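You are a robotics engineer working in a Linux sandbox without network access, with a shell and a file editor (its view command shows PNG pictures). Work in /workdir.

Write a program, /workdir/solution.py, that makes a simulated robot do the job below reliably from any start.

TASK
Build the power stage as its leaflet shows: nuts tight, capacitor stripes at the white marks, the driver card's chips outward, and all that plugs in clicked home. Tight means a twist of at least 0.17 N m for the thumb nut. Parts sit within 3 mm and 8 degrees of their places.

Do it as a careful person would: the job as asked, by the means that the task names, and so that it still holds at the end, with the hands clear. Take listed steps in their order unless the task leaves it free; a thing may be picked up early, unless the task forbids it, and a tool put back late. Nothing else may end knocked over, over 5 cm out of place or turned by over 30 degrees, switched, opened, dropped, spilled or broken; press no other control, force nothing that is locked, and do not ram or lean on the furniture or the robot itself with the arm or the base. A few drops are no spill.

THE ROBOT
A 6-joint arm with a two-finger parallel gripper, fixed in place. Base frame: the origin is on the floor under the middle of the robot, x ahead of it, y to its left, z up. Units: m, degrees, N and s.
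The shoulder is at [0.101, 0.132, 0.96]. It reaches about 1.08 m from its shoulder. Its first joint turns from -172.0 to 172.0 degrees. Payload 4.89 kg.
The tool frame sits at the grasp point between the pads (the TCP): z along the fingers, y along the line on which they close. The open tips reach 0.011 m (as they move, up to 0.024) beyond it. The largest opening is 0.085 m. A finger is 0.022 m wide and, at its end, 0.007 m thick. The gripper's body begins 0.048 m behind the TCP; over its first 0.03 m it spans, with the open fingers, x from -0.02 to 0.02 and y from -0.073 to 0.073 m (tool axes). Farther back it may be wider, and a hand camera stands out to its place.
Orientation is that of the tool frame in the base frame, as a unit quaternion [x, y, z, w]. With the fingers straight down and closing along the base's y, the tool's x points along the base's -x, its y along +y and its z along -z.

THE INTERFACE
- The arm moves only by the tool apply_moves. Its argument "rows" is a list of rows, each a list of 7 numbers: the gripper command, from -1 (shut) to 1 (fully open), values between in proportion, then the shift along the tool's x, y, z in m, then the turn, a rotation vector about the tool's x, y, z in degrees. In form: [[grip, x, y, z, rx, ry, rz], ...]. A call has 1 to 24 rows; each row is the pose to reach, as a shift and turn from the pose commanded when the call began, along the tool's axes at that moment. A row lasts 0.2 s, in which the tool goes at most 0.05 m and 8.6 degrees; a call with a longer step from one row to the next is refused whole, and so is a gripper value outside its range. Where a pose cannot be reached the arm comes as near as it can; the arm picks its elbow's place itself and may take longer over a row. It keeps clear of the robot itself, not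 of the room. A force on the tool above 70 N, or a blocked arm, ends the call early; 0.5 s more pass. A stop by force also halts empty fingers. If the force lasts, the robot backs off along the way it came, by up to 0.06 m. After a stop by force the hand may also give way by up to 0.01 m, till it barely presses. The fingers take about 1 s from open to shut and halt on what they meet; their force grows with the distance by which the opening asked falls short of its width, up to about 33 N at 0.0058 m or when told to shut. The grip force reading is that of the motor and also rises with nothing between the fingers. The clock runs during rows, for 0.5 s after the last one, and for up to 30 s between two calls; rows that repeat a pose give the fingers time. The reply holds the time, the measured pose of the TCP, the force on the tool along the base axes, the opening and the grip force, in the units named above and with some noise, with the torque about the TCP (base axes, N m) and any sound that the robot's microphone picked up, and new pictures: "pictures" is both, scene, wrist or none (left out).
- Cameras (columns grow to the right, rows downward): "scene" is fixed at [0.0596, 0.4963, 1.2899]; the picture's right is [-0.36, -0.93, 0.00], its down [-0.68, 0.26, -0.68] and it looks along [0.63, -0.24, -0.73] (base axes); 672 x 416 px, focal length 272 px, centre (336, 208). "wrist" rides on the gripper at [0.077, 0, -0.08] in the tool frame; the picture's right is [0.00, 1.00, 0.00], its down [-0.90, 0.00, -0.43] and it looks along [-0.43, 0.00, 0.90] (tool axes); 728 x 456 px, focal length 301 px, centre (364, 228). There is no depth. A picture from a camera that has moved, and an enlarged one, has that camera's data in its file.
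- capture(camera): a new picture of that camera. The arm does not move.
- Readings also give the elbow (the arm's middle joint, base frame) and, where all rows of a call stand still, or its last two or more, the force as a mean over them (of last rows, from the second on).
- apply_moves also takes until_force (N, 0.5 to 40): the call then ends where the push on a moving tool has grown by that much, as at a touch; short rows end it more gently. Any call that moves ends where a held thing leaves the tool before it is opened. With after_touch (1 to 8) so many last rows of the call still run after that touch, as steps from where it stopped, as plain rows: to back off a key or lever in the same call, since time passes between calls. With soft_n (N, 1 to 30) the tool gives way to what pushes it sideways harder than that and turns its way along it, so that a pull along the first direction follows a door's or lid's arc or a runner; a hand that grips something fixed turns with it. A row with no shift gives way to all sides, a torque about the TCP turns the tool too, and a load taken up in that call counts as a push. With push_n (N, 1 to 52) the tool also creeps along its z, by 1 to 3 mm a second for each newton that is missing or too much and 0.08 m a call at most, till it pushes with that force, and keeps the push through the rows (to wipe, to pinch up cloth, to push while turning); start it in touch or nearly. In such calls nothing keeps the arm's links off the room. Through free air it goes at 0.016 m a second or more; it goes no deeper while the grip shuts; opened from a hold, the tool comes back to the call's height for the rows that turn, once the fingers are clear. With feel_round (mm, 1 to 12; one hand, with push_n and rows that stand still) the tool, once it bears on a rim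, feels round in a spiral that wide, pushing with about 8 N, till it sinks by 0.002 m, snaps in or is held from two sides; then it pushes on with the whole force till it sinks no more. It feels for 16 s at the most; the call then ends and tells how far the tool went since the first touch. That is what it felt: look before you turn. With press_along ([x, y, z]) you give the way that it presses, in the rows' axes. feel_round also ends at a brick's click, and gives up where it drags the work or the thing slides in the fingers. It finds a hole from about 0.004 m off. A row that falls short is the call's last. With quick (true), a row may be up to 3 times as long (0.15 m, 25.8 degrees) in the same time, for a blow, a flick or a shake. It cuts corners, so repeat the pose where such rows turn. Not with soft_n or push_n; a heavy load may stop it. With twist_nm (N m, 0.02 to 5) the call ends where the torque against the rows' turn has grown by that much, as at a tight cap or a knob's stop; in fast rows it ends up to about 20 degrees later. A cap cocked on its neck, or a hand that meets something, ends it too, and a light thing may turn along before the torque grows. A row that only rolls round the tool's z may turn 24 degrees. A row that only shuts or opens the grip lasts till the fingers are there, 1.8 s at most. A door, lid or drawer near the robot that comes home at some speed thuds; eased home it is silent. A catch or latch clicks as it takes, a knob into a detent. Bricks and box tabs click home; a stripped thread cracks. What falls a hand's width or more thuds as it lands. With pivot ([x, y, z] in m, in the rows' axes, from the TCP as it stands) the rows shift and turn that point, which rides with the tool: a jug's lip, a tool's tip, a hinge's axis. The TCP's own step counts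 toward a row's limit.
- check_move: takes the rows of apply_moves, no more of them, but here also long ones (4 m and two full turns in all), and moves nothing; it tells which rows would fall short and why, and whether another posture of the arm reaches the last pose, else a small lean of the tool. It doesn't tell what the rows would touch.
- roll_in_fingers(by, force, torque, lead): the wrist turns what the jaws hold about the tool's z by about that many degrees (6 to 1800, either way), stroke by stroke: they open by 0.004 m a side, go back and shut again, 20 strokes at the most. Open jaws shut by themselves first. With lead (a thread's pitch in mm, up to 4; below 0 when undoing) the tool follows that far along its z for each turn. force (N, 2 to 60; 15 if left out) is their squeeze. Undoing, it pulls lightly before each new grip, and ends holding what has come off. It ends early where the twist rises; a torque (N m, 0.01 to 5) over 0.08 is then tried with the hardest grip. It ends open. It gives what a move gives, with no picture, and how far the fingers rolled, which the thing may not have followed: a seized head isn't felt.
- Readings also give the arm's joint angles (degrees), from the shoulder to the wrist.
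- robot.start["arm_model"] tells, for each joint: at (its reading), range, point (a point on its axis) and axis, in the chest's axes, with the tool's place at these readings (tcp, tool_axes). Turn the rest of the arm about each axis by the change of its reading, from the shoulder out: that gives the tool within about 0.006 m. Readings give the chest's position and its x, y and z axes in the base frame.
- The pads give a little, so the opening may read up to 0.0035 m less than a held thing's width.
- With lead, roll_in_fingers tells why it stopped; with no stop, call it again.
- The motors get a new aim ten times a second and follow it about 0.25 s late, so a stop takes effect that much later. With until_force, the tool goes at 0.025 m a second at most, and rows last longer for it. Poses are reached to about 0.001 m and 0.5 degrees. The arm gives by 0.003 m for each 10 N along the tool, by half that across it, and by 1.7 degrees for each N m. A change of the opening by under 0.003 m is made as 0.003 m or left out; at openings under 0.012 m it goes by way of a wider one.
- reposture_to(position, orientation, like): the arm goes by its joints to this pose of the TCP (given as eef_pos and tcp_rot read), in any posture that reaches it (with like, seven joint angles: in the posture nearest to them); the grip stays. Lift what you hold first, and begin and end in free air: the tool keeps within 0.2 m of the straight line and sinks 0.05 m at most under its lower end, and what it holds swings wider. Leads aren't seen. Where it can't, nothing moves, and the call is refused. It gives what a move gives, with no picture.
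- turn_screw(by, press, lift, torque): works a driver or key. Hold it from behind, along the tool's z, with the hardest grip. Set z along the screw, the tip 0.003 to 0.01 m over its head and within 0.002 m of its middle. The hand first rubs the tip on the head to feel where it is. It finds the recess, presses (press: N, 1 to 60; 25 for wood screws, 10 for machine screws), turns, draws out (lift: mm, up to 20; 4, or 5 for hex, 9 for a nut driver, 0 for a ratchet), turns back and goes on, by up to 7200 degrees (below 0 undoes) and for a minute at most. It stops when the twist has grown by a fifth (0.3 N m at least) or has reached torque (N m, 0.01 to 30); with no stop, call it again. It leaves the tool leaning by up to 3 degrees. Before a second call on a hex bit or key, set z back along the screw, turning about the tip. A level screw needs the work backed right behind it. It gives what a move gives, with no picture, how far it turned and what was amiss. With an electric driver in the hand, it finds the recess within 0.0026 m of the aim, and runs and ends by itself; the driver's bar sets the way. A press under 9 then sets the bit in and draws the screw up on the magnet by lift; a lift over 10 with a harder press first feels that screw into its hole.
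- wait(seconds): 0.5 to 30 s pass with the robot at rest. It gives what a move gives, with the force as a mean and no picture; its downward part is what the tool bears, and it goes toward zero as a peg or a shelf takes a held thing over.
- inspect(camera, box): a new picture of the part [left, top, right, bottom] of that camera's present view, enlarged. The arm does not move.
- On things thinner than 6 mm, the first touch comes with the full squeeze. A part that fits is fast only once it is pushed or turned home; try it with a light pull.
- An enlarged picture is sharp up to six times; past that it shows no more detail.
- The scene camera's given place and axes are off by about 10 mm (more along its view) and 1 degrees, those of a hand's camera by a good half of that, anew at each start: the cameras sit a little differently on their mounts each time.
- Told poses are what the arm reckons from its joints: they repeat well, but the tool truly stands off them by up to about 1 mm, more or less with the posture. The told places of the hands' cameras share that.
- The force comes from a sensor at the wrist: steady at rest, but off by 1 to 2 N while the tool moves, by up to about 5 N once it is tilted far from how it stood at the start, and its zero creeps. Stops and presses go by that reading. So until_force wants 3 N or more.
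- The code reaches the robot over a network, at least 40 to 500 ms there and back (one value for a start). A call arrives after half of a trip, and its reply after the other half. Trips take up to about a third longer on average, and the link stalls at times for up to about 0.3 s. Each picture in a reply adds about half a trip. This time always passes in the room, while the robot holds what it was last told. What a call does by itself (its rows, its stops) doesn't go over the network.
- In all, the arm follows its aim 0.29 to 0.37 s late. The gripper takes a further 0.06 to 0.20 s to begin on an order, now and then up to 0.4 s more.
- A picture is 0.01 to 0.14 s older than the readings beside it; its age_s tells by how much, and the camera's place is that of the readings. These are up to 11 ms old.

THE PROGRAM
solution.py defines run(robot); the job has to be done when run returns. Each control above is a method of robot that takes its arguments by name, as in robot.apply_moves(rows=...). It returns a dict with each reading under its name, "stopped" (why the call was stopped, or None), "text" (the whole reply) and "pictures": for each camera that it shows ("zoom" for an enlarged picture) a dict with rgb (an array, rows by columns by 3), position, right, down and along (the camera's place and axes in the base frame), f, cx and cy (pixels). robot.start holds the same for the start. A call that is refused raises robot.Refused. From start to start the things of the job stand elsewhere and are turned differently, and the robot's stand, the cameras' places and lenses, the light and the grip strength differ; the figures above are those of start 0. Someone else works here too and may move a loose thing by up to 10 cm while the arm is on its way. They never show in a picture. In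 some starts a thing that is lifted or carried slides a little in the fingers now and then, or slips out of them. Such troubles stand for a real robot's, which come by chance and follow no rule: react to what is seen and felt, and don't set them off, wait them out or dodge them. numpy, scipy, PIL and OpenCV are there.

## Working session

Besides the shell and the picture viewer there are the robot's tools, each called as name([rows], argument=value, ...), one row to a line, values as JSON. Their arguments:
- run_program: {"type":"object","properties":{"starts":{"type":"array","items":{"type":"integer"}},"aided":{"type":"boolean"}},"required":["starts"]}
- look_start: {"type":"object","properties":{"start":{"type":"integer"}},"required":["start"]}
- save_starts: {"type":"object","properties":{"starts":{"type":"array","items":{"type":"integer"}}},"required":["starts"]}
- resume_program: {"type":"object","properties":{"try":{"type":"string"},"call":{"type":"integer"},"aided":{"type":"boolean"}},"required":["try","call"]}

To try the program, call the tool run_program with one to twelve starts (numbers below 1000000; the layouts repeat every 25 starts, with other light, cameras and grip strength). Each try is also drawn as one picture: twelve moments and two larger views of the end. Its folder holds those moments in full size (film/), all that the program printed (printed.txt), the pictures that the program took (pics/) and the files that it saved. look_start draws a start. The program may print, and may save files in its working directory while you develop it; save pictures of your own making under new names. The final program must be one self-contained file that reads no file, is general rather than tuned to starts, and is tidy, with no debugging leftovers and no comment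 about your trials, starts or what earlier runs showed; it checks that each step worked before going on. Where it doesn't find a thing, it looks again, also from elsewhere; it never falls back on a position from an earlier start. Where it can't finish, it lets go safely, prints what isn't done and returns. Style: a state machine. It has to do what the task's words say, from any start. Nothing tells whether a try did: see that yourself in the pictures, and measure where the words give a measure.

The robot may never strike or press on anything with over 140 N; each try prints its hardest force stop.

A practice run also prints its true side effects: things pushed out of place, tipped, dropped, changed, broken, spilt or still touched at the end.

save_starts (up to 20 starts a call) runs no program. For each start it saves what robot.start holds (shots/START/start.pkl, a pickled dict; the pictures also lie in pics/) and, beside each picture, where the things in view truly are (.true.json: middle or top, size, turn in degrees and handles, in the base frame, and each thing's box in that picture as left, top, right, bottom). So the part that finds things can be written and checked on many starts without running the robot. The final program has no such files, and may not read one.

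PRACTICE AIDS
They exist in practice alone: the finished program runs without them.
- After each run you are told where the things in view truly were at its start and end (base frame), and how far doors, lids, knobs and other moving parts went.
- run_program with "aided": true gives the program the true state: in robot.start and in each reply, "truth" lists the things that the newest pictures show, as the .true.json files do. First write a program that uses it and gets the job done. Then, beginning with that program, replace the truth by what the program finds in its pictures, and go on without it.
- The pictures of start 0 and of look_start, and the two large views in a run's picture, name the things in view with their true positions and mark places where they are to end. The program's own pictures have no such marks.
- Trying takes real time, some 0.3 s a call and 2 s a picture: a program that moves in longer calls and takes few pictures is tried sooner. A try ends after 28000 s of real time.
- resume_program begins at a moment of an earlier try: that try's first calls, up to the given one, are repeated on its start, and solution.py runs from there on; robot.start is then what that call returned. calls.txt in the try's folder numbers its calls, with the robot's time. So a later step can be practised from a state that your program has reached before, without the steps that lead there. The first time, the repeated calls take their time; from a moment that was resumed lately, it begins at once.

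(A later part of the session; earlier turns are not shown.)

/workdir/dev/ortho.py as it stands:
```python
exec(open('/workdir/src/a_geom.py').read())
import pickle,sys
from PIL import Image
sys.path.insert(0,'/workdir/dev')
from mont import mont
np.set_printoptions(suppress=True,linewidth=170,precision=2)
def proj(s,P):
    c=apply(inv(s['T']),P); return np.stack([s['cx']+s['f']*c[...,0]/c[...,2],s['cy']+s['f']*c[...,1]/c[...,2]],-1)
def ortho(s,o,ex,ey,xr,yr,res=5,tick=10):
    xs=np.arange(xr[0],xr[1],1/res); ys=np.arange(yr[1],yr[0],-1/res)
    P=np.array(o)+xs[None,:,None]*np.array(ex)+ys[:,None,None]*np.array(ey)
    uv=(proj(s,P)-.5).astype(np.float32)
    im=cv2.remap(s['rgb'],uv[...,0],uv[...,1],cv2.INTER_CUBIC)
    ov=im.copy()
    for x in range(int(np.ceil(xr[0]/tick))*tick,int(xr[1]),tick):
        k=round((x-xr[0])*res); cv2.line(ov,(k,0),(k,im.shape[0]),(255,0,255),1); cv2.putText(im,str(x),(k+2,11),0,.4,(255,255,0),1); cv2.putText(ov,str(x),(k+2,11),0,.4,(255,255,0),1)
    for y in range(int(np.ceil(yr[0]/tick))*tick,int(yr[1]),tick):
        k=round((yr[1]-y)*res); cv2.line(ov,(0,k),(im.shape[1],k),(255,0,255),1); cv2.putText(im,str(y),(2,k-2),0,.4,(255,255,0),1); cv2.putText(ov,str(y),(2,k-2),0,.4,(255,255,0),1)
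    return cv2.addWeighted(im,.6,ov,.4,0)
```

View /workdir/pics/m.png

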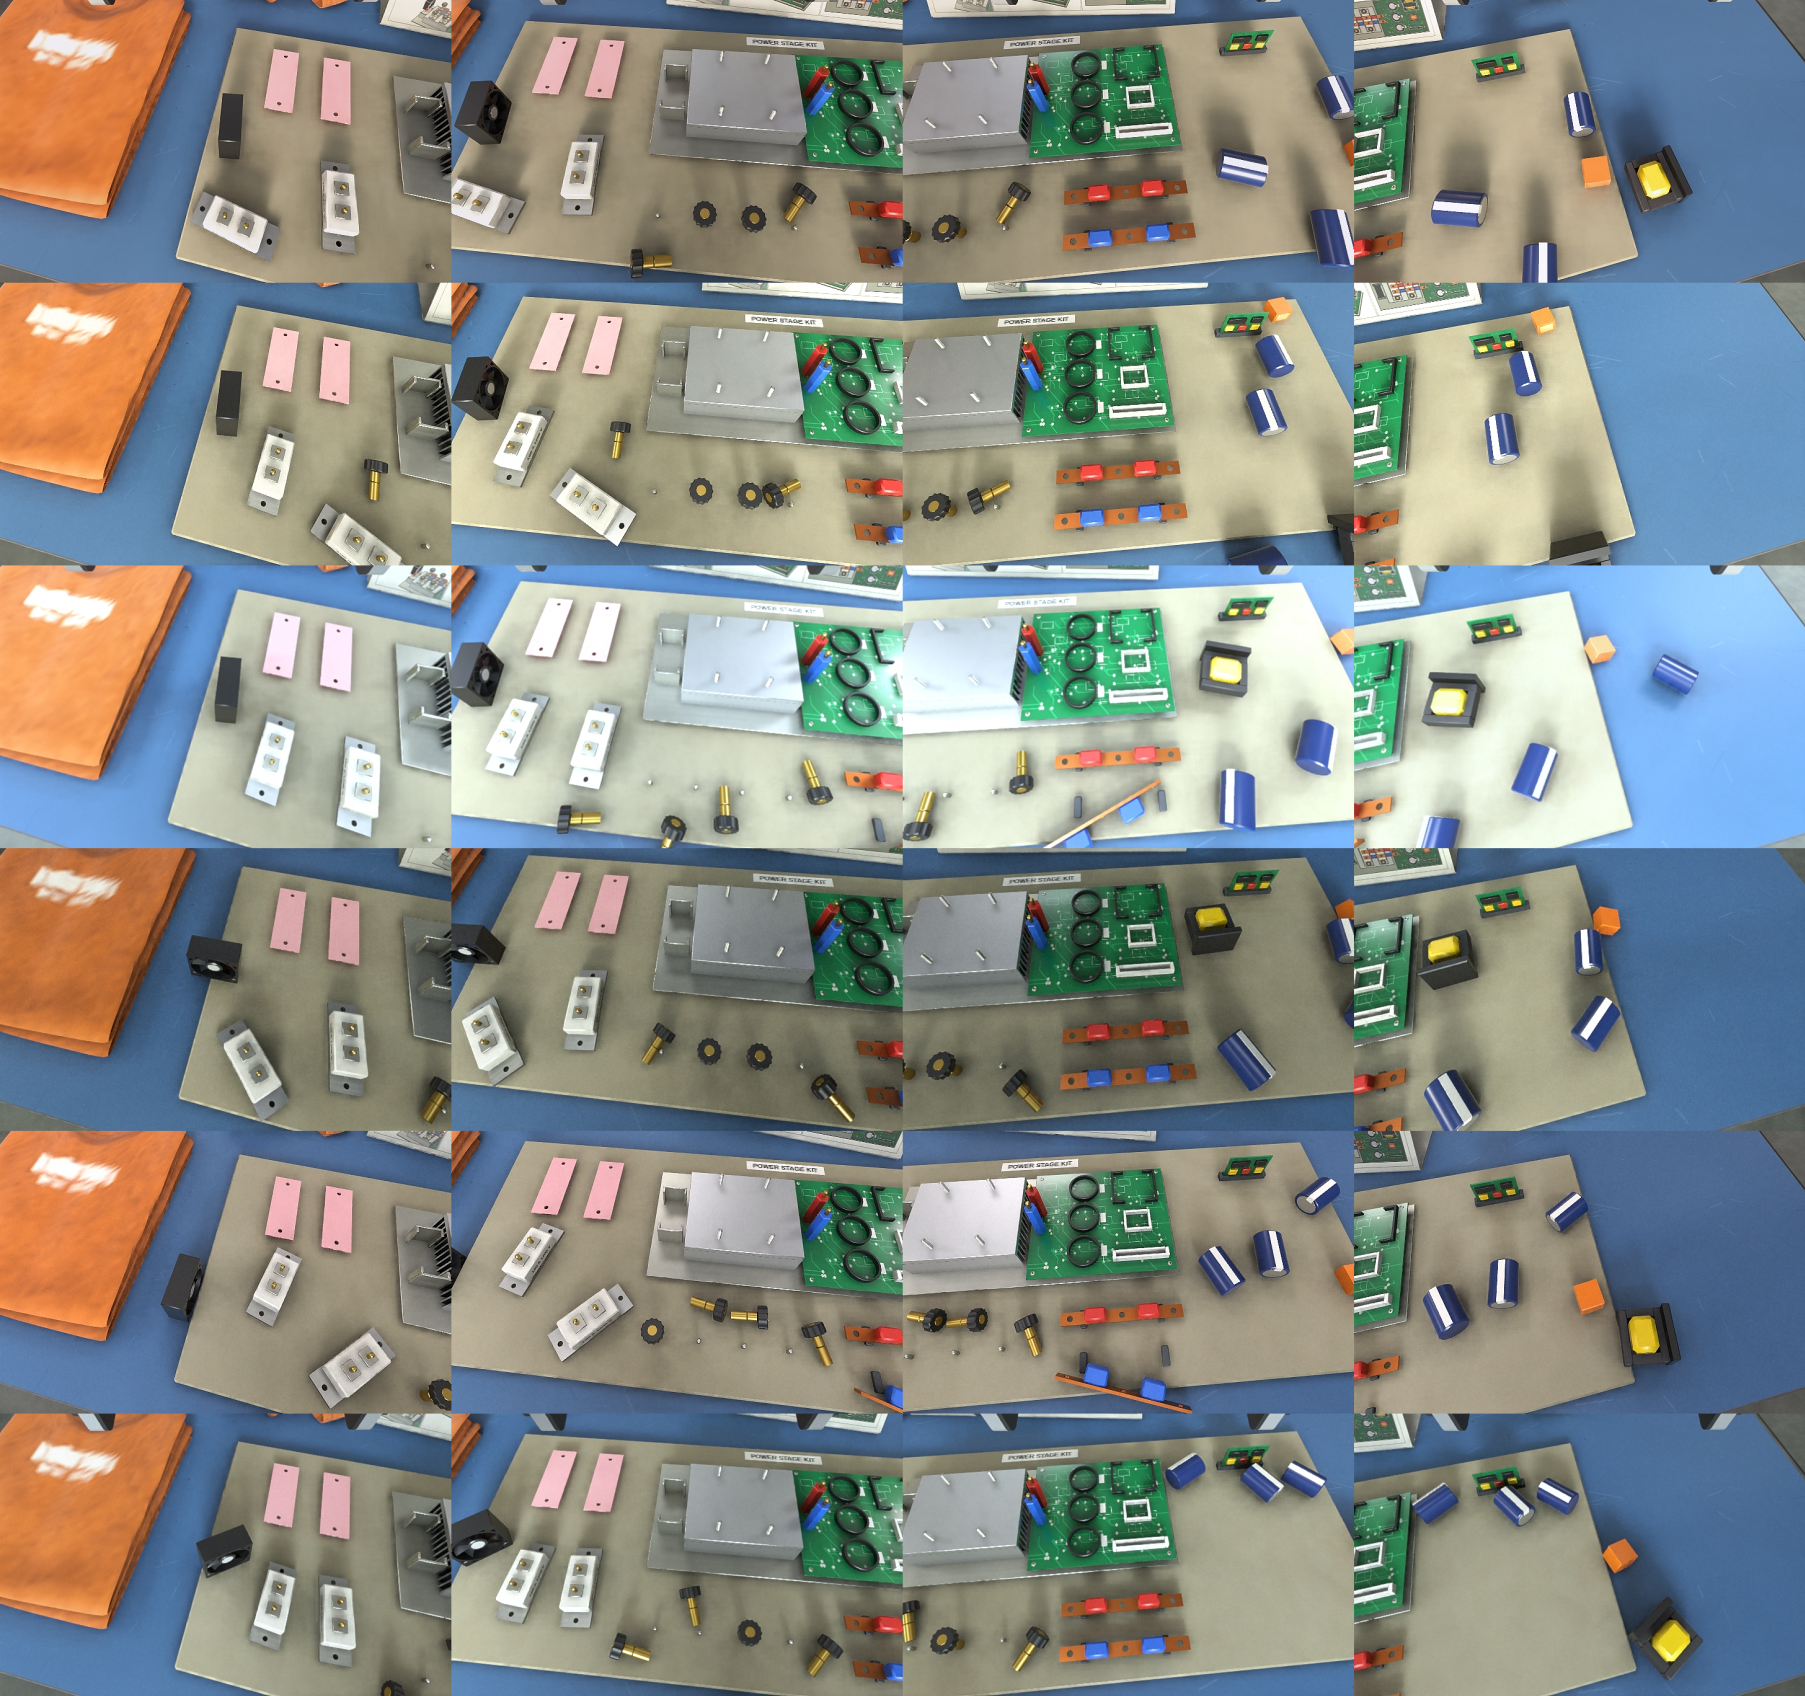

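```bash
cd /workdir; ls -la . src dev runs | head -100; cat src/a_geom.py
```

```text
.:
total 44
drwxr-xr-x  8 agent agent 4096 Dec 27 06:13 .
drwxr-xr-x 22 root  root  4096 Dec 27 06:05 ..
drwxr-xr-x  2 agent agent 4096 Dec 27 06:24 dev
drwxr-xr-x  2 agent agent 4096 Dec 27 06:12 pics
drwxr-xr-x 20 agent agent 4096 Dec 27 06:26 runs
drwxr-xr-x 22 agent agent 4096 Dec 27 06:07 shots
-rw-r--r--  1 agent agent 8451 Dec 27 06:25 solution.py
drwxr-xr-x  2 agent agent 4096 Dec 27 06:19 src
drwxr-xr-x  3 agent agent 4096 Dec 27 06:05 start0

dev:
total 36
drwxr-xr-x 2 agent agent 4096 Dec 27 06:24 .
drwxr-xr-x 8 agent agent 4096 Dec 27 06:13 ..
-rw-r--r-- 1 agent agent 2442 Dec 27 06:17 ba.py
-rw-r--r-- 1 agent agent  941 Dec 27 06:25 e1.py
-rw-r--r-- 1 agent agent 3036 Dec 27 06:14 exlib.py
-rw-r--r-- 1 agent agent 3640 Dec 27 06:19 fit0.py
-rw-r--r-- 1 agent agent 1690 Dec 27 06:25 fitparts.py
-rw-r--r-- 1 agent agent  707 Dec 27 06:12 mont.py
-rw-r--r-- 1 agent agent 1185 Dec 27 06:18 ortho.py

runs:
total 80
drwxr-xr-x 20 agent agent 4096 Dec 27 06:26 .
drwxr-xr-x  8 agent agent 4096 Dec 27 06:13 ..
drwxr-xr-x  3 agent agent 4096 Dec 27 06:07 002_start1
drwxr-xr-x  4 agent agent 4096 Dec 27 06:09 003_start0
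drwxr-xr-x  4 agent agent 4096 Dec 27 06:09 004_start0
drwxr-xr-x  4 agent agent 4096 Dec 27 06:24 005_start1
drwxr-xr-x  4 agent agent 4096 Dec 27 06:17 006_start6
drwxr-xr-x  4 agent agent 4096 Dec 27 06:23 007_start12
drwxr-xr-x  4 agent agent 4096 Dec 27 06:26 008_start0
drwxr-xr-x  4 agent agent 4096 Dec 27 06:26 008_start13
drwxr-xr-x  4 agent agent 4096 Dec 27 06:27 008_start15
drwxr-xr-x  4 agent agent 4096 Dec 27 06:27 008_start16
drwxr-xr-x  4 agent agent 4096 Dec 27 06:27 008_start17
drwxr-xr-x  4 agent agent 4096 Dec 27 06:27 008_start2
drwxr-xr-x  4 agent agent 4096 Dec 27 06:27 008_start3
drwxr-xr-x  4 agent agent 4096 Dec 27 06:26 008_start4
drwxr-xr-x  4 agent agent 4096 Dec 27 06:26 008_start5
drwxr-xr-x  4 agent agent 4096 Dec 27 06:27 008_start7
drwxr-xr-x  4 agent agent 4096 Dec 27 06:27 008_start8
drwxr-xr-x  4 agent agent 4096 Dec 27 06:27 008_start9

src:
total 32
drwxr-xr-x 2 agent agent 4096 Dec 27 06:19 .
drwxr-xr-x 8 agent agent 4096 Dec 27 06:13 ..
-rw-r--r-- 1 agent agent 4474 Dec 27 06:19 a_geom.py
-rw-r--r-- 1 agent agent 6701 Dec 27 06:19 b_shapes.py
-rw-r--r-- 1 agent agent 4529 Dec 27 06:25 c_models.py
from functools import cached_property, lru_cache

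import numpy as np
import cv2
from scipy import ndimage, optimize
from scipy.spatial import ConvexHull, cKDTree
from scipy.spatial.transform import Rotation

# Lengths are in mm and angles in degrees throughout; the robot's metres are converted at the interface.
X, Y, Z = np.eye(3)


# ---------------------------------------------------------------- poses

def unit(v):
    v = np.asarray(v, float)
    return v / np.maximum(np.linalg.norm(v, axis=-1, keepdims=True), 1e-12)


def rot(axis, degrees):
    return Rotation.from_rotvec(unit(axis) * degrees, degrees=True).as_matrix()


def rotvec(R):
    return Rotation.from_matrix(R).as_rotvec(degrees=True)


def pose(p=(0, 0, 0), R=np.eye(3)):
    T = np.eye(4)
    T[:3, :3], T[:3, 3] = R, p
    return T


def twist(x):
    """The pose for a shift x[:3] and a rotation vector x[3:]."""
    return pose(x[:3], Rotation.from_rotvec(x[3:], degrees=True).as_matrix())


def inv(T):
    return pose(-T[:3, :3].T @ T[:3, 3], T[:3, :3].T)


def apply(T, points):
    return np.asarray(points, float) @ T[:3, :3].T + T[:3, 3]


def shifted(T, by):
    return pose(T[:3, 3] + by, T[:3, :3])


def frame(y, z):
    """The rotation with this z axis and its y axis as near as may be to y."""
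    z = unit(z)
    x = unit(np.cross(y, z))
    return np.column_stack([x, np.cross(z, x), z])


def angle(a, b):
    return float(np.degrees(np.arccos(np.clip(unit(a) @ unit(b), -1, 1))))


def gap(A, B):
    """Distance and turn between two poses."""
    return np.linalg.norm(A[:3, 3] - B[:3, 3]), np.linalg.norm(rotvec(A[:3, :3].T @ B[:3, :3]))


def heading(v):
    return float(np.degrees(np.arctan2(v[1], v[0])))


def wrap(a):
    return (a + 180) % 360 - 180


def blend(A, B, share):
    turn = rotvec(A[:3, :3].T @ B[:3, :3])
    return pose(A[:3, 3] + share * (B[:3, 3] - A[:3, 3]), A[:3, :3] @ twist(np.r_[0, 0, 0, turn * share])[:3, :3])


# ---------------------------------------------------------------- kinematics

class Kinematics:
    """Closed-form kinematics of the six-joint arm in its elbow-up, wrist-down posture (base frame)."""

    def __init__(self, start):
        model = start["arm_model"]
        points = np.array(model["point"]) * 1000
        side = np.array(model["axis"][1])
        flat = lambda v: np.linalg.norm(v - (v @ side) * side)
        self.origin = points[0] + np.array(start["chest position"]) * 1000
        self.upper, self.fore = flat(points[3] - points[1]), flat(points[4] - points[3])
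        self.offset = (points[6] - points[0]) @ side
        self.link = np.linalg.norm(points[6] - points[5] - ((points[6] - points[5]) @ model["axis"][6]) * np.array(model["axis"][6]))
        self.hand = (np.array(model["tcp"]) * 1000 - points[5]) @ model["axis"][6]
        self.limits = np.delete(np.array(model["range"]), 2, axis=0)

    def orientation(self, q):
        return rot(Z, q[0]) @ rot(Y, q[1] + q[2] - q[3]) @ rot(X, 90 - q[4]) @ rot(Y, 180) @ rot(Z, q[5])

    def solve(self, T):
        """Joint angles and the places of shoulder, elbow and wrist joints, or None out of reach."""
        tool = T[:3, 2]
        wrist = T[:3, 3] - self.hand * tool - self.origin
        radius = np.hypot(wrist[0], wrist[1])
        if radius < self.offset + 100:
            return None
        pan = np.arctan2(wrist[1], wrist[0]) - np.arcsin(self.offset / radius)
        out, side = np.array([np.cos(pan), np.sin(pan), 0]), np.array([-np.sin(pan), np.cos(pan), 0])
        link = unit((tool @ out) * Z - tool[2] * out)
        bend = wrist - self.link * link
        r, h = bend @ out, bend[2]
        cosine = (r * r + h * h - self.upper ** 2 - self.fore ** 2) / (2 * self.upper * self.fore)
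        if abs(cosine) >= 1:
            return None
        elbow = np.arccos(cosine)
        lift = np.arctan2(r, h) - np.arctan2(self.fore * np.sin(elbow), self.upper + self.fore * cosine)
        pitch = np.arctan2(-link[2], link @ out)
        across = np.array([link[1] * tool[2] - link[2] * tool[1], link[2] * tool[0] - link[0] * tool[2],
                           link[0] * tool[1] - link[1] * tool[0]])
        roll = np.arctan2(T[:3, 0] @ across, -(T[:3, 0] @ link))
        q = np.degrees([pan, lift, elbow, lift + elbow - pitch, np.arccos(np.clip(tool @ side, -1, 1)), roll])
        knee = self.upper * (np.sin(lift) * out + np.cos(lift) * Z)
        return q, self.origin + np.array([knee, bend - self.offset * side, bend, wrist])
```

```bash
cd /workdir; cat src/b_shapes.py src/c_models.py
```

```text
# ---------------------------------------------------------------- shapes

def sphere_points(count):
    k = np.arange(count) + 0.5
    z, turn = 1 - 2 * k / count, np.pi * (1 + 5 ** 0.5) * k
    return np.column_stack([np.sqrt(1 - z * z) * np.cos(turn), np.sqrt(1 - z * z) * np.sin(turn), z])


DIRECTIONS = sphere_points(200)


class Solid:
    """A convex piece of one colour. A piece that is not drawn only hides and obstructs."""

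    def __init__(self, points, colour, drawn=True):
        self.points, self.colour, self.drawn = np.array(points, float), colour, drawn
        self.hull = ConvexHull(self.points)
        self.planes = np.unique(self.hull.equations.round(4) + 0.0, axis=0)

    def moved(self, T):
        return Solid(apply(T, self.points), self.colour, self.drawn)

    def edges(self, step):
        """Rows of point, tangent and the two face normals along the edges."""
        rows, normals = [], self.hull.equations[:, :3]
        for i, (corners, beside) in enumerate(zip(self.hull.simplices, self.hull.neighbors)):
            for k, j in enumerate(beside):
                if j > i and normals[i] @ normals[j] < 0.999:
                    a, b = self.points[np.delete(corners, k)]
                    count = max(1, round(np.linalg.norm(b - a) / step))
                    rows += [np.r_[a + (b - a) * (n + 0.5) / count, unit(b - a), normals[i], normals[j]] for n in range(count)]
        return rows

    def surface(self, area, rng):
        """Rows of point and normal, one for so much area."""
        a, b, c = self.points[self.hull.simplices].transpose(1, 0, 2)
        total = np.cumsum(np.linalg.norm(np.cross(b - a, c - a), axis=1) / 2)
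        face = np.searchsorted(total, np.arange(area / 2, total[-1], area))
        s, t = np.sqrt(rng.random((len(face), 1))), (np.arange(len(face))[:, None] * 0.618034) % 1
        return np.hstack([a[face] * (1 - s) + s * (b[face] * (1 - t) + c[face] * t), self.hull.equations[face, :3]])


def box(xs, ys, zs, colour, bevel=0.0, drawn=True):
    low, high = np.array([sorted(r) if np.ndim(r) else (-r, r) for r in (xs, ys, zs)], float).T
    signs = np.array([(i, j, k) for i in (-1, 1) for j in (-1, 1) for k in (-1, 1)])
    cuts = bevel * (1 - np.eye(3)) if bevel else np.zeros((1, 3))
    return Solid(np.vstack([(low + high) / 2 + signs * ((high - low) / 2 - cut) for cut in cuts]), colour, drawn)


def lathe(profile, colour, at=(0, 0), sides=24, drawn=True):
    """A piece turned about z from (radius, z) pairs."""
    turn = np.arange(sides) * 2 * np.pi / sides
    return Solid([(at[0] + r * np.cos(a), at[1] + r * np.sin(a), z) for r, z in profile for a in turn], colour, drawn)


def circle(centre, radius, count=20):
    """Edge rows of a hole's or rim's outline in a face that looks up."""
    turn = (np.arange(count) + 0.5) * 2 * np.pi / count
    return [np.r_[np.array(centre) + radius * np.array([c, s, 0]), -s, c, 0, Z, Z] for c, s in zip(np.cos(turn), np.sin(turn))]


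class Shape:
    """A rigid thing made of solids, with samples of its edges and of its surface."""

    def __init__(self, solids, lines=(), step=2.0):
        self.solids, self.step = solids, step
        self.planes = np.vstack([s.planes for s in solids])
        self.first = np.cumsum([0] + [len(s.planes) for s in solids[:-1]])
        corners = np.vstack([s.points for s in solids])
        self.corners = corners[ConvexHull(corners).vertices]
        self.middle = (corners.min(0) + corners.max(0)) / 2
        self.radius = np.linalg.norm(corners - self.middle, axis=1).max()
        self.lines = list(lines)

    def distance(self, points):
        """How far outside the points lie (a lower bound near corners); below 0 inside."""
        return np.maximum.reduceat(points @ self.planes[:, :3].T + self.planes[:, 3], self.first, axis=1).min(1)

    def hides(self, points, eye):
        """Whether the shape lies between each point and the eye."""
        near = points @ self.planes[:, :3].T + self.planes[:, 3]
        rise = (self.planes[:, :3] @ eye + self.planes[:, 3]) - near
        share = -near / np.where(np.abs(rise) < 1e-9, 1e-9, rise)
        enter = np.maximum.reduceat(np.where(rise < 0, share, 0), self.first, axis=1)
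        leave = np.minimum.reduceat(np.where(rise >= 0, share, 1), self.first, axis=1)
        return (np.maximum(enter, 0) + 0.002 < np.minimum(leave, 1)).any(1)

    @cached_property
    def edges(self):
        """Edge rows, and the solid that each belongs to (-1 for lines on a face)."""
        groups = [s.edges(self.step) if s.drawn else [] for s in self.solids]
        owner = np.array([i for i, rows in enumerate(groups) for _ in rows] + [-1] * len(self.lines))
        rows = np.array(sum(groups, []) + self.lines)
        outside = self.distance(rows[:, :3] + 0.05 * (rows[:, 6:9] + rows[:, 9:])) > -0.1
        return rows[outside], owner[outside]

    @cached_property
    def skin(self):
        """Surface points, their normals and colours, and the area that each stands for."""
        rng = np.random.default_rng(0)
        whole, parts = sum(s.hull.area for s in self.solids), []
        for s in self.solids:
            area = min(whole / 600, s.hull.area / 24)
            parts += [np.r_[row, COLOUR_INDEX[s.colour], area] for row in s.surface(area, rng)]
        rows = np.array(parts)
        rows = rows[self.distance(rows[:, :3] + 0.06 * rows[:, 3:6]) > 0]
        return rows[:, :3], rows[:, 3:6], rows[:, 6].astype(int), rows[:, 7]

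    @cached_property
    def exposure(self):
        """The area that each surface point shows toward each of DIRECTIONS."""
        points, normals, _, area = self.skin
        lifted = points + 0.1 * normals
        return np.array([area * np.maximum(normals @ d, 0) * ~self.hides(lifted, self.middle + 200 * d)
                         for d in DIRECTIONS], np.float32)


class Body:
    """A shape at a pose."""

    def __init__(self, shape, T):
        self.shape, self.T = shape, T

    @property
    def centre(self):
        return apply(self.T, self.shape.middle)

    @property
    def bottom(self):
        return apply(self.T, self.shape.corners)[:, 2].min()

    @property
    def top(self):
        return apply(self.T, self.shape.corners)[:, 2].max()

    def distance(self, points):
        return self.shape.distance(apply(inv(self.T), points))

    def hides(self, points, eye):
        rays = unit(points - eye)
        near = np.linalg.norm(np.cross(rays, self.centre - eye), axis=1) < self.shape.radius
        hidden, back = np.zeros(len(points), bool), inv(self.T)
        if near.any():
            hidden[near] = self.shape.hides(apply(back, points[near]), apply(back, eye))
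        return hidden


# ---------------------------------------------------------------- the kit
# The station frame has its origin on the kitting board under the middle of the chassis,
# x along the chassis from the fan to the transformer, y toward the leaflet and z up.
# Each part's frame has its origin in the middle of its underside.

SINK_TOP, PCB_TOP, STUD_TOP = 46.0, 18.0, 66.0
STUDS = [(x, y) for x in (-105, -45) for y in (-40, 40)]
RINGS = [(73, y) for y in (48, 0, -48)]


def socket(at, inner, walls, top, colour):
    (x, y), (a, b), (c, d), zs = at, inner, walls, (PCB_TOP, top)
    return [box((x + s * a, x + s * (a + c)), (y - b - d, y + b + d), zs, colour, 0.6) for s in (-1, 1)] + \
           [box((x - a - 1, x + a + 1), (y + s * b, y + s * (b + d)), zs, colour, 0.6) for s in (-1, 1)]


def chassis_shape():
    solids = [box(190, 82, (0, 4), "metal"), box((-145, -5), 56, (4, SINK_TOP), "metal"),
              box((2.3, 186), 78, (16, PCB_TOP), "green")]
    solids += [lathe([(2.45, SINK_TOP), (2.45, STUD_TOP - 1.5), (1.5, STUD_TOP)], "metal", at, 12) for at in STUDS]
    for y, colour in ((12, "red"), (-12, "blue")):
        solids += [lathe([(7.6, PCB_TOP), (7.6, 74.2), (6.7, 75.2)], colour, (15, y), 6),
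                   lathe([(2.4, 75), (2.4, 85), (1.2, 87)], "brass", (15, y), 12)]
    solids += [box((94.1, 101.7), (y - 7.5, y + 7.5), (PCB_TOP, PCB_TOP + 0.7), "white") for _, y in RINGS]
    solids += socket((143, -10), (14.4, 11.4), (3.4, 3.4), 26.3, "white")
    solids += socket((143, -58), (30.5, 1.4), (4.4, 4.4), 28.3, "white")
    for s in (-1, 1):
        solids += [box((143 + s * 28.7, 143 + s * 31.5), (19.5, 72.5), (PCB_TOP, 25), "black", 0.6),
                   box((-181, -149), (s * 30.8, s * 33.7), (4, 38), "metal", 0.6)]
        for t in (-1, 1):
            solids += [box((143 + s * 14.3, 143 + s * 29), (46 + t * 23.7, 46 + t * 26.5), (PCB_TOP, 25), "black", 0.6),
                       box((-165 + t * 13.3, -165 + t * 16), (s * 23, s * 31), (4, 38), "metal", 0.6)]
    rims = [row for at in RINGS for radius in (18, 20.8) for row in circle((*at, 26), radius, 36)]
    return Shape(solids, rims, 3.0)


def plate_shape():
    return Shape([box(19, 50, (0, 2), "pink")], circle((0, 40, 2), 3.1) + circle((0, -40, 2), 3.1))


def module_shape():
    solids = [box(17, 47, (0, 5), "metal"), box(16.5, 31, (5, 24), "white", 1.2)]
    for y in (-12, 12):
        solids += [box(8, (y - 6.8, y + 6.8), (24, 27.2), "metal", 0.7),
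                   lathe([(2.35, 27), (2.35, 36.2), (1.2, 38.2)], "brass", (0, y), 12)]
    return Shape(solids, circle((0, 40, 5), 3.1) + circle((0, -40, 5), 3.1))


def nut_shape():
    return Shape([lathe([(5.4, 0), (5.4, 30)], "brass"), lathe([(5.05, 40.9), (5.05, 41.2)], "brass"),
                  lathe([(11.3, 30), (12.15, 30.8), (12.15, 40.2), (11.3, 41)], "black")], step=1.5)


def bar_shape(colour):
    return Shape([box(71, 7, (0, 3), "copper")] + [box((x - 12, x + 12), 7, (3, 20.2), colour, 2) for x in (-30, 30)],
                 sum((circle((x, 0, 3), 3.1) for x in (-60, 0, 60)), []))


def capacitor_shape():
    return Shape([lathe([(16.3, 0), (17.5, 1.2), (17.5, 48.8), (16.3, 50)], "navy"), lathe([(13.55, 49.9), (13.55, 50.2)], "metal"),
                  box((17, 17.7), 4.2, (1.7, 49.5), "white"), box((8.3, 17.3), 4.15, (50, 50.55), "white")])


def relay_shape():
    corners = [(i * (14 - c), j * (11 - c), z) for c, z in ((1.2, 0), (0, 1.2), (0, 30)) for i in (-1, 1) for j in (-1, 1)]
    return Shape([Solid(corners, "orange"), box(10.5, 7.2, (30, 30.35), "orange")], step=1.5)


def transformer_shape():
    return Shape([box(28, 23, (0, 7), "black"), box(27.7, 10, (7, 55), "black", 1), box(18.3, 21, (16.7, 46.3), "yellow", 5)])


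def card_shape():
    solids = [box(30, 1, (0, 52), "green")] + [box(xs, (-1, -4), (33, 45.5), "black", 0.7) for xs in ((-26, 0), (8, 24))]
    solids += [box((x - 6.1, x + 6.1), (-1, -4), (15.4, 28.2), colour, 0.8) for x, colour in ((-19, "yellow"), (0, "red"), (19, "yellow"))]
    return Shape(solids)


def fan_shape():
    hub = lathe([(6.2, 12.4), (6.2, 12.7)], "white").moved(pose((0, 0, 30), rot(Y, 90)))
    return Shape([box(12.5, 30, (0, 60), "black"), hub])


SHAPES = {"plate": plate_shape(), "module": module_shape(), "nut": nut_shape(), "red bar": bar_shape("red"),
          "blue bar": bar_shape("blue"), "capacitor": capacitor_shape(), "relay": relay_shape(),
          "transformer": transformer_shape(), "card": card_shape(), "fan": fan_shape()}
CHASSIS = chassis_shape()
```

```bash
cd /workdir; cat dev/exlib.py dev/e1.py dev/fit0.py dev/mont.py; cat dev/fitparts.py
```

```text
import pickle
CAM=pose([77,0,-80],frame([-0.903,0,-0.4297],[-0.4297,0,0.903]))
class XArm:
    def __init__(s,robot,station=np.eye(4)):
        s.r=robot; s.last=robot.start; s.k=Kinematics(robot.start) if 'arm_model' in robot.start else None; s.g=1.0; s.S=station
    @property
    def T(s): return inv(s.S)@pose(np.array(s.last['eef_pos'])*1000,Rotation.from_quat(s.last['tcp_rot']).as_matrix())
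    def q(s,T):
        r=s.k.solve(s.S@T)
        if r is None: return None
        q=r[0]
        if np.any(q<s.k.limits[:,0]+3) or np.any(q>s.k.limits[:,1]-3) or q[2]<10: return None
        return q
    def rows(s,poses,**kw):
        ref=s.T
        for i in range(0,len(poses),24):
            ch=poses[i:i+24]
            rows=[[float(x) for x in (s.g,*((inv(ref)@P)[:3,3]/1000),*rotvec((inv(ref)@P)[:3,:3]))] for P in ch]
            s.last=s.r.apply_moves(rows=rows,**kw); ref=ch[-1]
            if s.last['stopped']: print('STOP',s.last['stopped']); break
        return s.last
    def go(s,T,g=None,hold=1,step=45,**kw):
        if g is not None: s.g=g
        A=s.T; qa=s.k.solve(s.S@A)[0]; qb=s.q(T)
        if qb is None: print('unreachable',T[:3,3]); return None
        n=max(1,int(np.ceil(max(gap(A,T)[0]/step,np.abs(qb-qa).max()/7))))
        while True:
            P=[pose(A[:3,3]+(T[:3,3]-A[:3,3])*k/n,s.S[:3,:3].T@s.k.orientation(qa+(qb-qa)*k/n)) for k in range(n+1)]
            if max(gap(a,b)[1] for a,b in zip(P,P[1:]))<8.3: break
            n+=1
        return s.rows(P[1:]+[T]*hold,**kw)
    def view(s,target,az,el,dist):
        a,e=np.radians(az),np.radians(el)
        h=np.array([np.sin(a),np.cos(a),0])
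        along=h*np.sin(e)-Z*np.cos(e); down=h*np.cos(e)+Z*np.sin(e)
        return pose(np.array(target)-dist*along,frame(down,along))@inv(CAM)
    def look(s,target,az,el,dist,up=170):
        T=s.view(target,az,el,dist)
        if s.q(T) is None: print('unreachable view',target,az,el); return False
        if min(s.T[2,3],T[2,3])<up and gap(s.T,T)[0]>60:
            if s.T[2,3]<up: s.go(shifted(s.T,Z*(up-s.T[2,3])),hold=0)
            if T[2,3]<up: s.go(shifted(T,Z*(up-T[2,3])),hold=0)
        s.go(T,hold=2); return True
SHOTS=[]
def shot(a,zoom=1,tag='',at=(364,228),cam='wrist'):
    if zoom==1: r=a.r.capture(camera=cam); p=r['pictures'][cam]
    else:
        w,h=728/zoom,456/zoom
        r=a.r.inspect(camera=cam,box=[round(at[0]-w/2),round(at[1]-h/2),round(at[0]+w/2),round(at[1]+h/2)]); p=r['pictures']['zoom']
    p=dict(p); p['tag']=tag; p['eef']=a.last['eef_pos']; p['rot']=a.last['tcp_rot']; p['truth']=r.get('truth'); p['q']=a.last['joint angles']; p['S']=a.S; p['w']=a.last['grip_width']
    SHOTS.append(p); return p
def dump(): pickle.dump(SHOTS,open('shots.pkl','wb'))
def station(robot):
    pl=[t for t in robot.start['truth'] if 'plate' in t['name']][0]
    R=rot(Z,pl['yaw']); p=np.array(pl['centre'])*1000; p[2]=750
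    return pose(p+R@[270,-40,0],R)
def things(robot,S):
    return [(t['name'],apply(inv(S),np.array(t['centre'])*1000),t) for t in robot.start['truth']]
def aim(a,target,az,el,dist,zoom,tag,cy):
    tilt=np.degrees(np.arctan((228-cy)/300.7))
    for de in (0,10,20,30):
        T=a.view(target,az,el+de,dist)@CAM@pose(R=rot(X,-tilt))@inv(CAM)
        if a.q(T) is not None:
            a.go(T,hold=1); shot(a,zoom,tag,(364,cy)); return
    print('no view',tag,target,az)
def run(robot):
    S=station(robot); a=XArm(robot,S)
    a.go(shifted(a.T,Z*max(0,300-a.T[2,3])))
    for az,el in [(0,15),(75,25),(-75,25),(0,50)]:
        aim(a,[10,0,20],az,el,330,1.7,'chassis',150)
    for u in (-400,-150,130,400):
        aim(a,[u,-70,0],np.degrees(np.arctan2(u,800))*.5,20,420,1.7,'survey',150)
    th=things(robot,S)
    for i in (4,1,2,5,6,8,10,11,12,13,14,15):
        n,t,_=th[i]; r=S@np.r_[t,1]; az0=-heading(S[:3,:3].T@[r[0]-60,r[1],0])+90
        for az in (-45,45) if i%2 else (45,-45):
            aim(a,t,az0+az,32,240,2.5,str(i),190)
    SHOTS[0]['start']=robot.start['truth']
    dump()
for f in ('src/b_shapes.py','src/c_models.py'): exec(open('/workdir/'+f).read())
def feat(s):
    if 'F' not in s:
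        g=np.log(cv2.GaussianBlur(s['rgb'].astype(np.float32),(0,0),0.8)+25)
        s['F']=np.dstack([g.mean(2)*0.8,(g[...,0]-g[...,1])*1.2,(g[...,2]-g[...,1])*1.2])
    return s['F']
def vis(s,b,others=()):
    rows,owner=b.shape.edges; eyew=s['T'][:3,3]; eye=apply(inv(b.T),eyew); d=eye-rows[:,:3]
    f1=(d*rows[:,6:9]).sum(1)>0; f2=(d*rows[:,9:]).sum(1)>0; c=(rows[:,6:9]*rows[:,9:]).sum(1)
    k=np.where((f1!=f2)|(f1&f2&((c<.5)|(owner<0))))[0]
    Pw=apply(b.T,rows[k,:3]); uv=proj(s,Pw); h,w=s['rgb'].shape[:2]
    ok=(uv>4).all(1)&(uv[:,0]<w-4)&(uv[:,1]<h-4); k=k[ok]; Pw=Pw[ok]
    L=apply(b.T,rows[k,:3]+.03*(rows[k,6:9]+rows[k,9:]))
    hid=b.hides(L,eyew) if len(k) else np.zeros(0,bool)
    for o in others: hid|=o.hides(L,eyew)
    k=k[~hid]; return k,Pw[~hid]
def match(s,b,reach,others=()):
    k,Pw=vis(s,b,others); rows,owner=b.shape.edges
    if len(k)==0: return k,Pw,Pw,np.zeros(0),np.zeros(0)
    uv=proj(s,Pw); t=unit(proj(s,Pw+.1*rows[k,3:6]@b.T[:3,:3].T)-uv); n=np.column_stack([t[:,1],-t[:,0]])
    z=apply(inv(s['T']),Pw)[:,2]; mm=z/s['f']; L=int(np.ceil(2.2*reach/np.median(mm)))+2; ss=np.arange(-L,L+1)
    pr=0
    for a in (-1.5,0,1.5):
        q=(uv[:,None]+ss[None,:,None]*n[:,None]+a*t[:,None]-.5).astype(np.float32); pr=pr+cv2.remap(feat(s),q[...,0],q[...,1],cv2.INTER_LINEAR,borderMode=cv2.BORDER_REPLICATE)/3
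    g=np.linalg.norm(pr[:,2:]-pr[:,:-2],axis=2); s2=ss[1:-1]
    pk=(g[:,1:-1]>=g[:,2:])&(g[:,1:-1]>g[:,:-2])
    sc=pk*np.sqrt(g[:,1:-1])*np.exp(-.5*(s2[1:-1]*mm[:,None]/reach)**2); j=sc.argmax(1)+1; r=np.arange(len(j))
    a,bb,c=g[r,j-1],g[r,j],g[r,j+1]; off=s2[j]+np.clip(.5*(a-c)/np.minimum(a-2*bb+c,-1e-6),-.5,.5)
    w=np.clip((bb-.03)/.12,0,1)*(sc.max(1)>0)
    m=np.column_stack([n[:,0],n[:,1],-((uv[:,0]-s['cx'])*n[:,0]+(uv[:,1]-s['cy'])*n[:,1])/s['f']])@s['T'][:3,:3].T
    return k,Pw,m,off*mm,w
def fit(views,b,sched=(3,3,2,2,1.5,1,1,.6,.6,.4,.4),others=(),upright=False):
    for reach in sched:
        A=[];B=[];W=[]
        for s in views:
            k,P,m,r,w=match(s,b,reach,others); A.append(np.hstack([m,np.cross(P-b.centre,m)*np.pi/180])); B.append(r); W.append(w)
        A,B,W=np.vstack(A),np.hstack(B),np.hstack(W); x=np.zeros(6)
        for _ in range(4):
            w=W/(1+((B-A@x)/(reach*.5))**2); H=A.T@(A*w[:,None])+np.diag([.3]*3+[1e6 if upright else .03]*2+[.03]); x=np.linalg.solve(H,A.T@(w*B))
        b.T=pose(b.centre)@twist(x)@pose(-b.centre)@b.T
    return (W*(abs(B)<.3)).sum()/len(W)
def persolid(views,b,reach=1.2,others=()):
    rows,owner=b.shape.edges; M=[match(s,b,reach,others) for s in views]
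    k,P,m,r,W=[np.concatenate([x[i] for x in M]) for i in range(5)]; m=m@b.T[:3,:3]
    for i,so in enumerate(b.shape.solids):
        j=owner[k]==i
        if j.sum()<5: continue
        lo,hi=so.points.min(0),so.points.max(0); f=(rows[k[j],:3]-lo)/(hi-lo); A=np.hstack([m[j]*(1-f),m[j]*f]); x=np.zeros(6)
        for sg in (1,.7,.5,.3,.2,.2,.15):
            w=W[j]/(1+((r[j]-A@x)/sg)**2)**2; H=A.T@(A*w[:,None])+np.eye(6)*.2; x=np.linalg.solve(H,A.T@(w*r[j]))
        print('%2d %-6s'%(i,so.colour),' '.join('[%.2f %.2f]'%(lo[a]+x[a],hi[a]+x[3+a]) for a in range(3)),'d',np.round(x[[0,3,1,4,2,5]],1),'%d/%d'%(w.sum(),j.sum()))
def over(s,bs,others=(),sc=1):
    im=cv2.resize(s['rgb'],None,fx=sc,fy=sc,interpolation=cv2.INTER_CUBIC)
    for b in bs:
        for p in proj(s,vis(s,b,others)[1]): cv2.circle(im,(int((p[0]*sc-.5)*16),int((p[1]*sc-.5)*16)),14,(255,0,255),-1,cv2.LINE_AA,4)
    return np.ascontiguousarray(im[::-1,::-1])
import sys,pickle,numpy as np,cv2
from PIL import Image
def mont(ims,cols,out,scale=1.0):
    h=max(i.shape[0] for i in ims); w=max(i.shape[1] for i in ims)
    ims=[np.pad(i,((0,h-i.shape[0]),(0,w-i.shape[1]),(0,0))) for i in ims]
    while len(ims)%cols: ims.append(ims[0]*0)
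    m=np.vstack([np.hstack(ims[i:i+cols]) for i in range(0,len(ims),cols)])
    if scale!=1: m=cv2.resize(m,None,fx=scale,fy=scale,interpolation=cv2.INTER_AREA)
    Image.fromarray(m).save(out)
if __name__=='__main__':
    S=pickle.load(open(sys.argv[1],'rb')); idx=eval(sys.argv[2])
    mont([np.ascontiguousarray(S[i]['rgb'][::-1,::-1]) for i in idx],int(sys.argv[3]),'pics/m.png',float(sys.argv[4]) if len(sys.argv)>4 else 1)
exec(open('dev/ortho.py').read());exec(open('dev/fit0.py').read())
import itertools
A=pickle.load(open('runs/005_start1/cal.pkl','rb'));B=pickle.load(open('runs/006_start6/cal.pkl','rb'));C=pickle.load(open('runs/007_start12/cal.pkl','rb'))
def tr(S,i): 
    t=[x for s in S if s['truth'] and len(s['truth'])>=16 for x in [s['truth']]][0][i]
    return apply(inv(S[0]['S']),np.array(t['centre'])*1000),t['yaw']+45
def up(n,c,yaw,R=np.eye(3)): return Body(SHAPES[n],pose(c,rot(Z,yaw)@R)@pose(-SHAPES[n].middle))
def best(n,views,c,Rs):
    bs=[up(n,c,0,R) for R in Rs]; sc=[fit(views,b,(4,4,3,2,2,1,1,.6)) for b in bs]; return bs[int(np.argmax(sc))]
ims=[]
def do(n,views,b,show=(0,1)):
    print('==',n,round(fit(views,b),2),b.centre,b.bottom,rotvec(b.T[:3,:3])); persolid(views,b,1.5); ims.extend(over(views[i],[b]) for i in show)
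do('module',B[17:20],up('module',*tr(B,1)),(2,))
do('nut',B[23:26],up('nut',*tr(B,7)),(1,))
#,B[38:40],up('plate',*tr(B,2)),(1,))
#,A[26:29],up('blue bar',*tr(A,10)),(1,))
#,A[29:32],up('capacitor',*tr(A,12)),(2,))
#,C[41:46],best('capacitor',C[41:46],tr(C,12)[0],[rot(Z,-4)@rot(X,90)@rot(Z,a) for a in (90,105)]),(2,))
#,A[32:35],up('transformer',*tr(A,14)),(2,))
#,B[33:36],best('transformer',B[33:36],tr(B,14)[0],[rot(Z,a)@rot(X,93) for a in (60,240,150)]),(0,1))
do('relay',C[36:41],best('relay',C[36:41],tr(C,15)[0],[rot(Z,a)@rot(Y,90) for a in (20,200,10,30)]),(3,))
#[29:33],best('relay',B[29:33],tr(B,15)[0],[rot(Z,a)@rot(X,90) for a in (3,183)]),(3,))
do('card',C[28:32],best('card',C[28:32],[310,61,26],[np.eye(3)]),(0,))
#,C[34:36],best('fan',C[34:36],tr(C,4)[0],[rot(Z,a)@rot(Y,-90) for a in (0,10,-10,23,-23)]),(1,))
mont(ims,4,'pics/m.png',.7)
```

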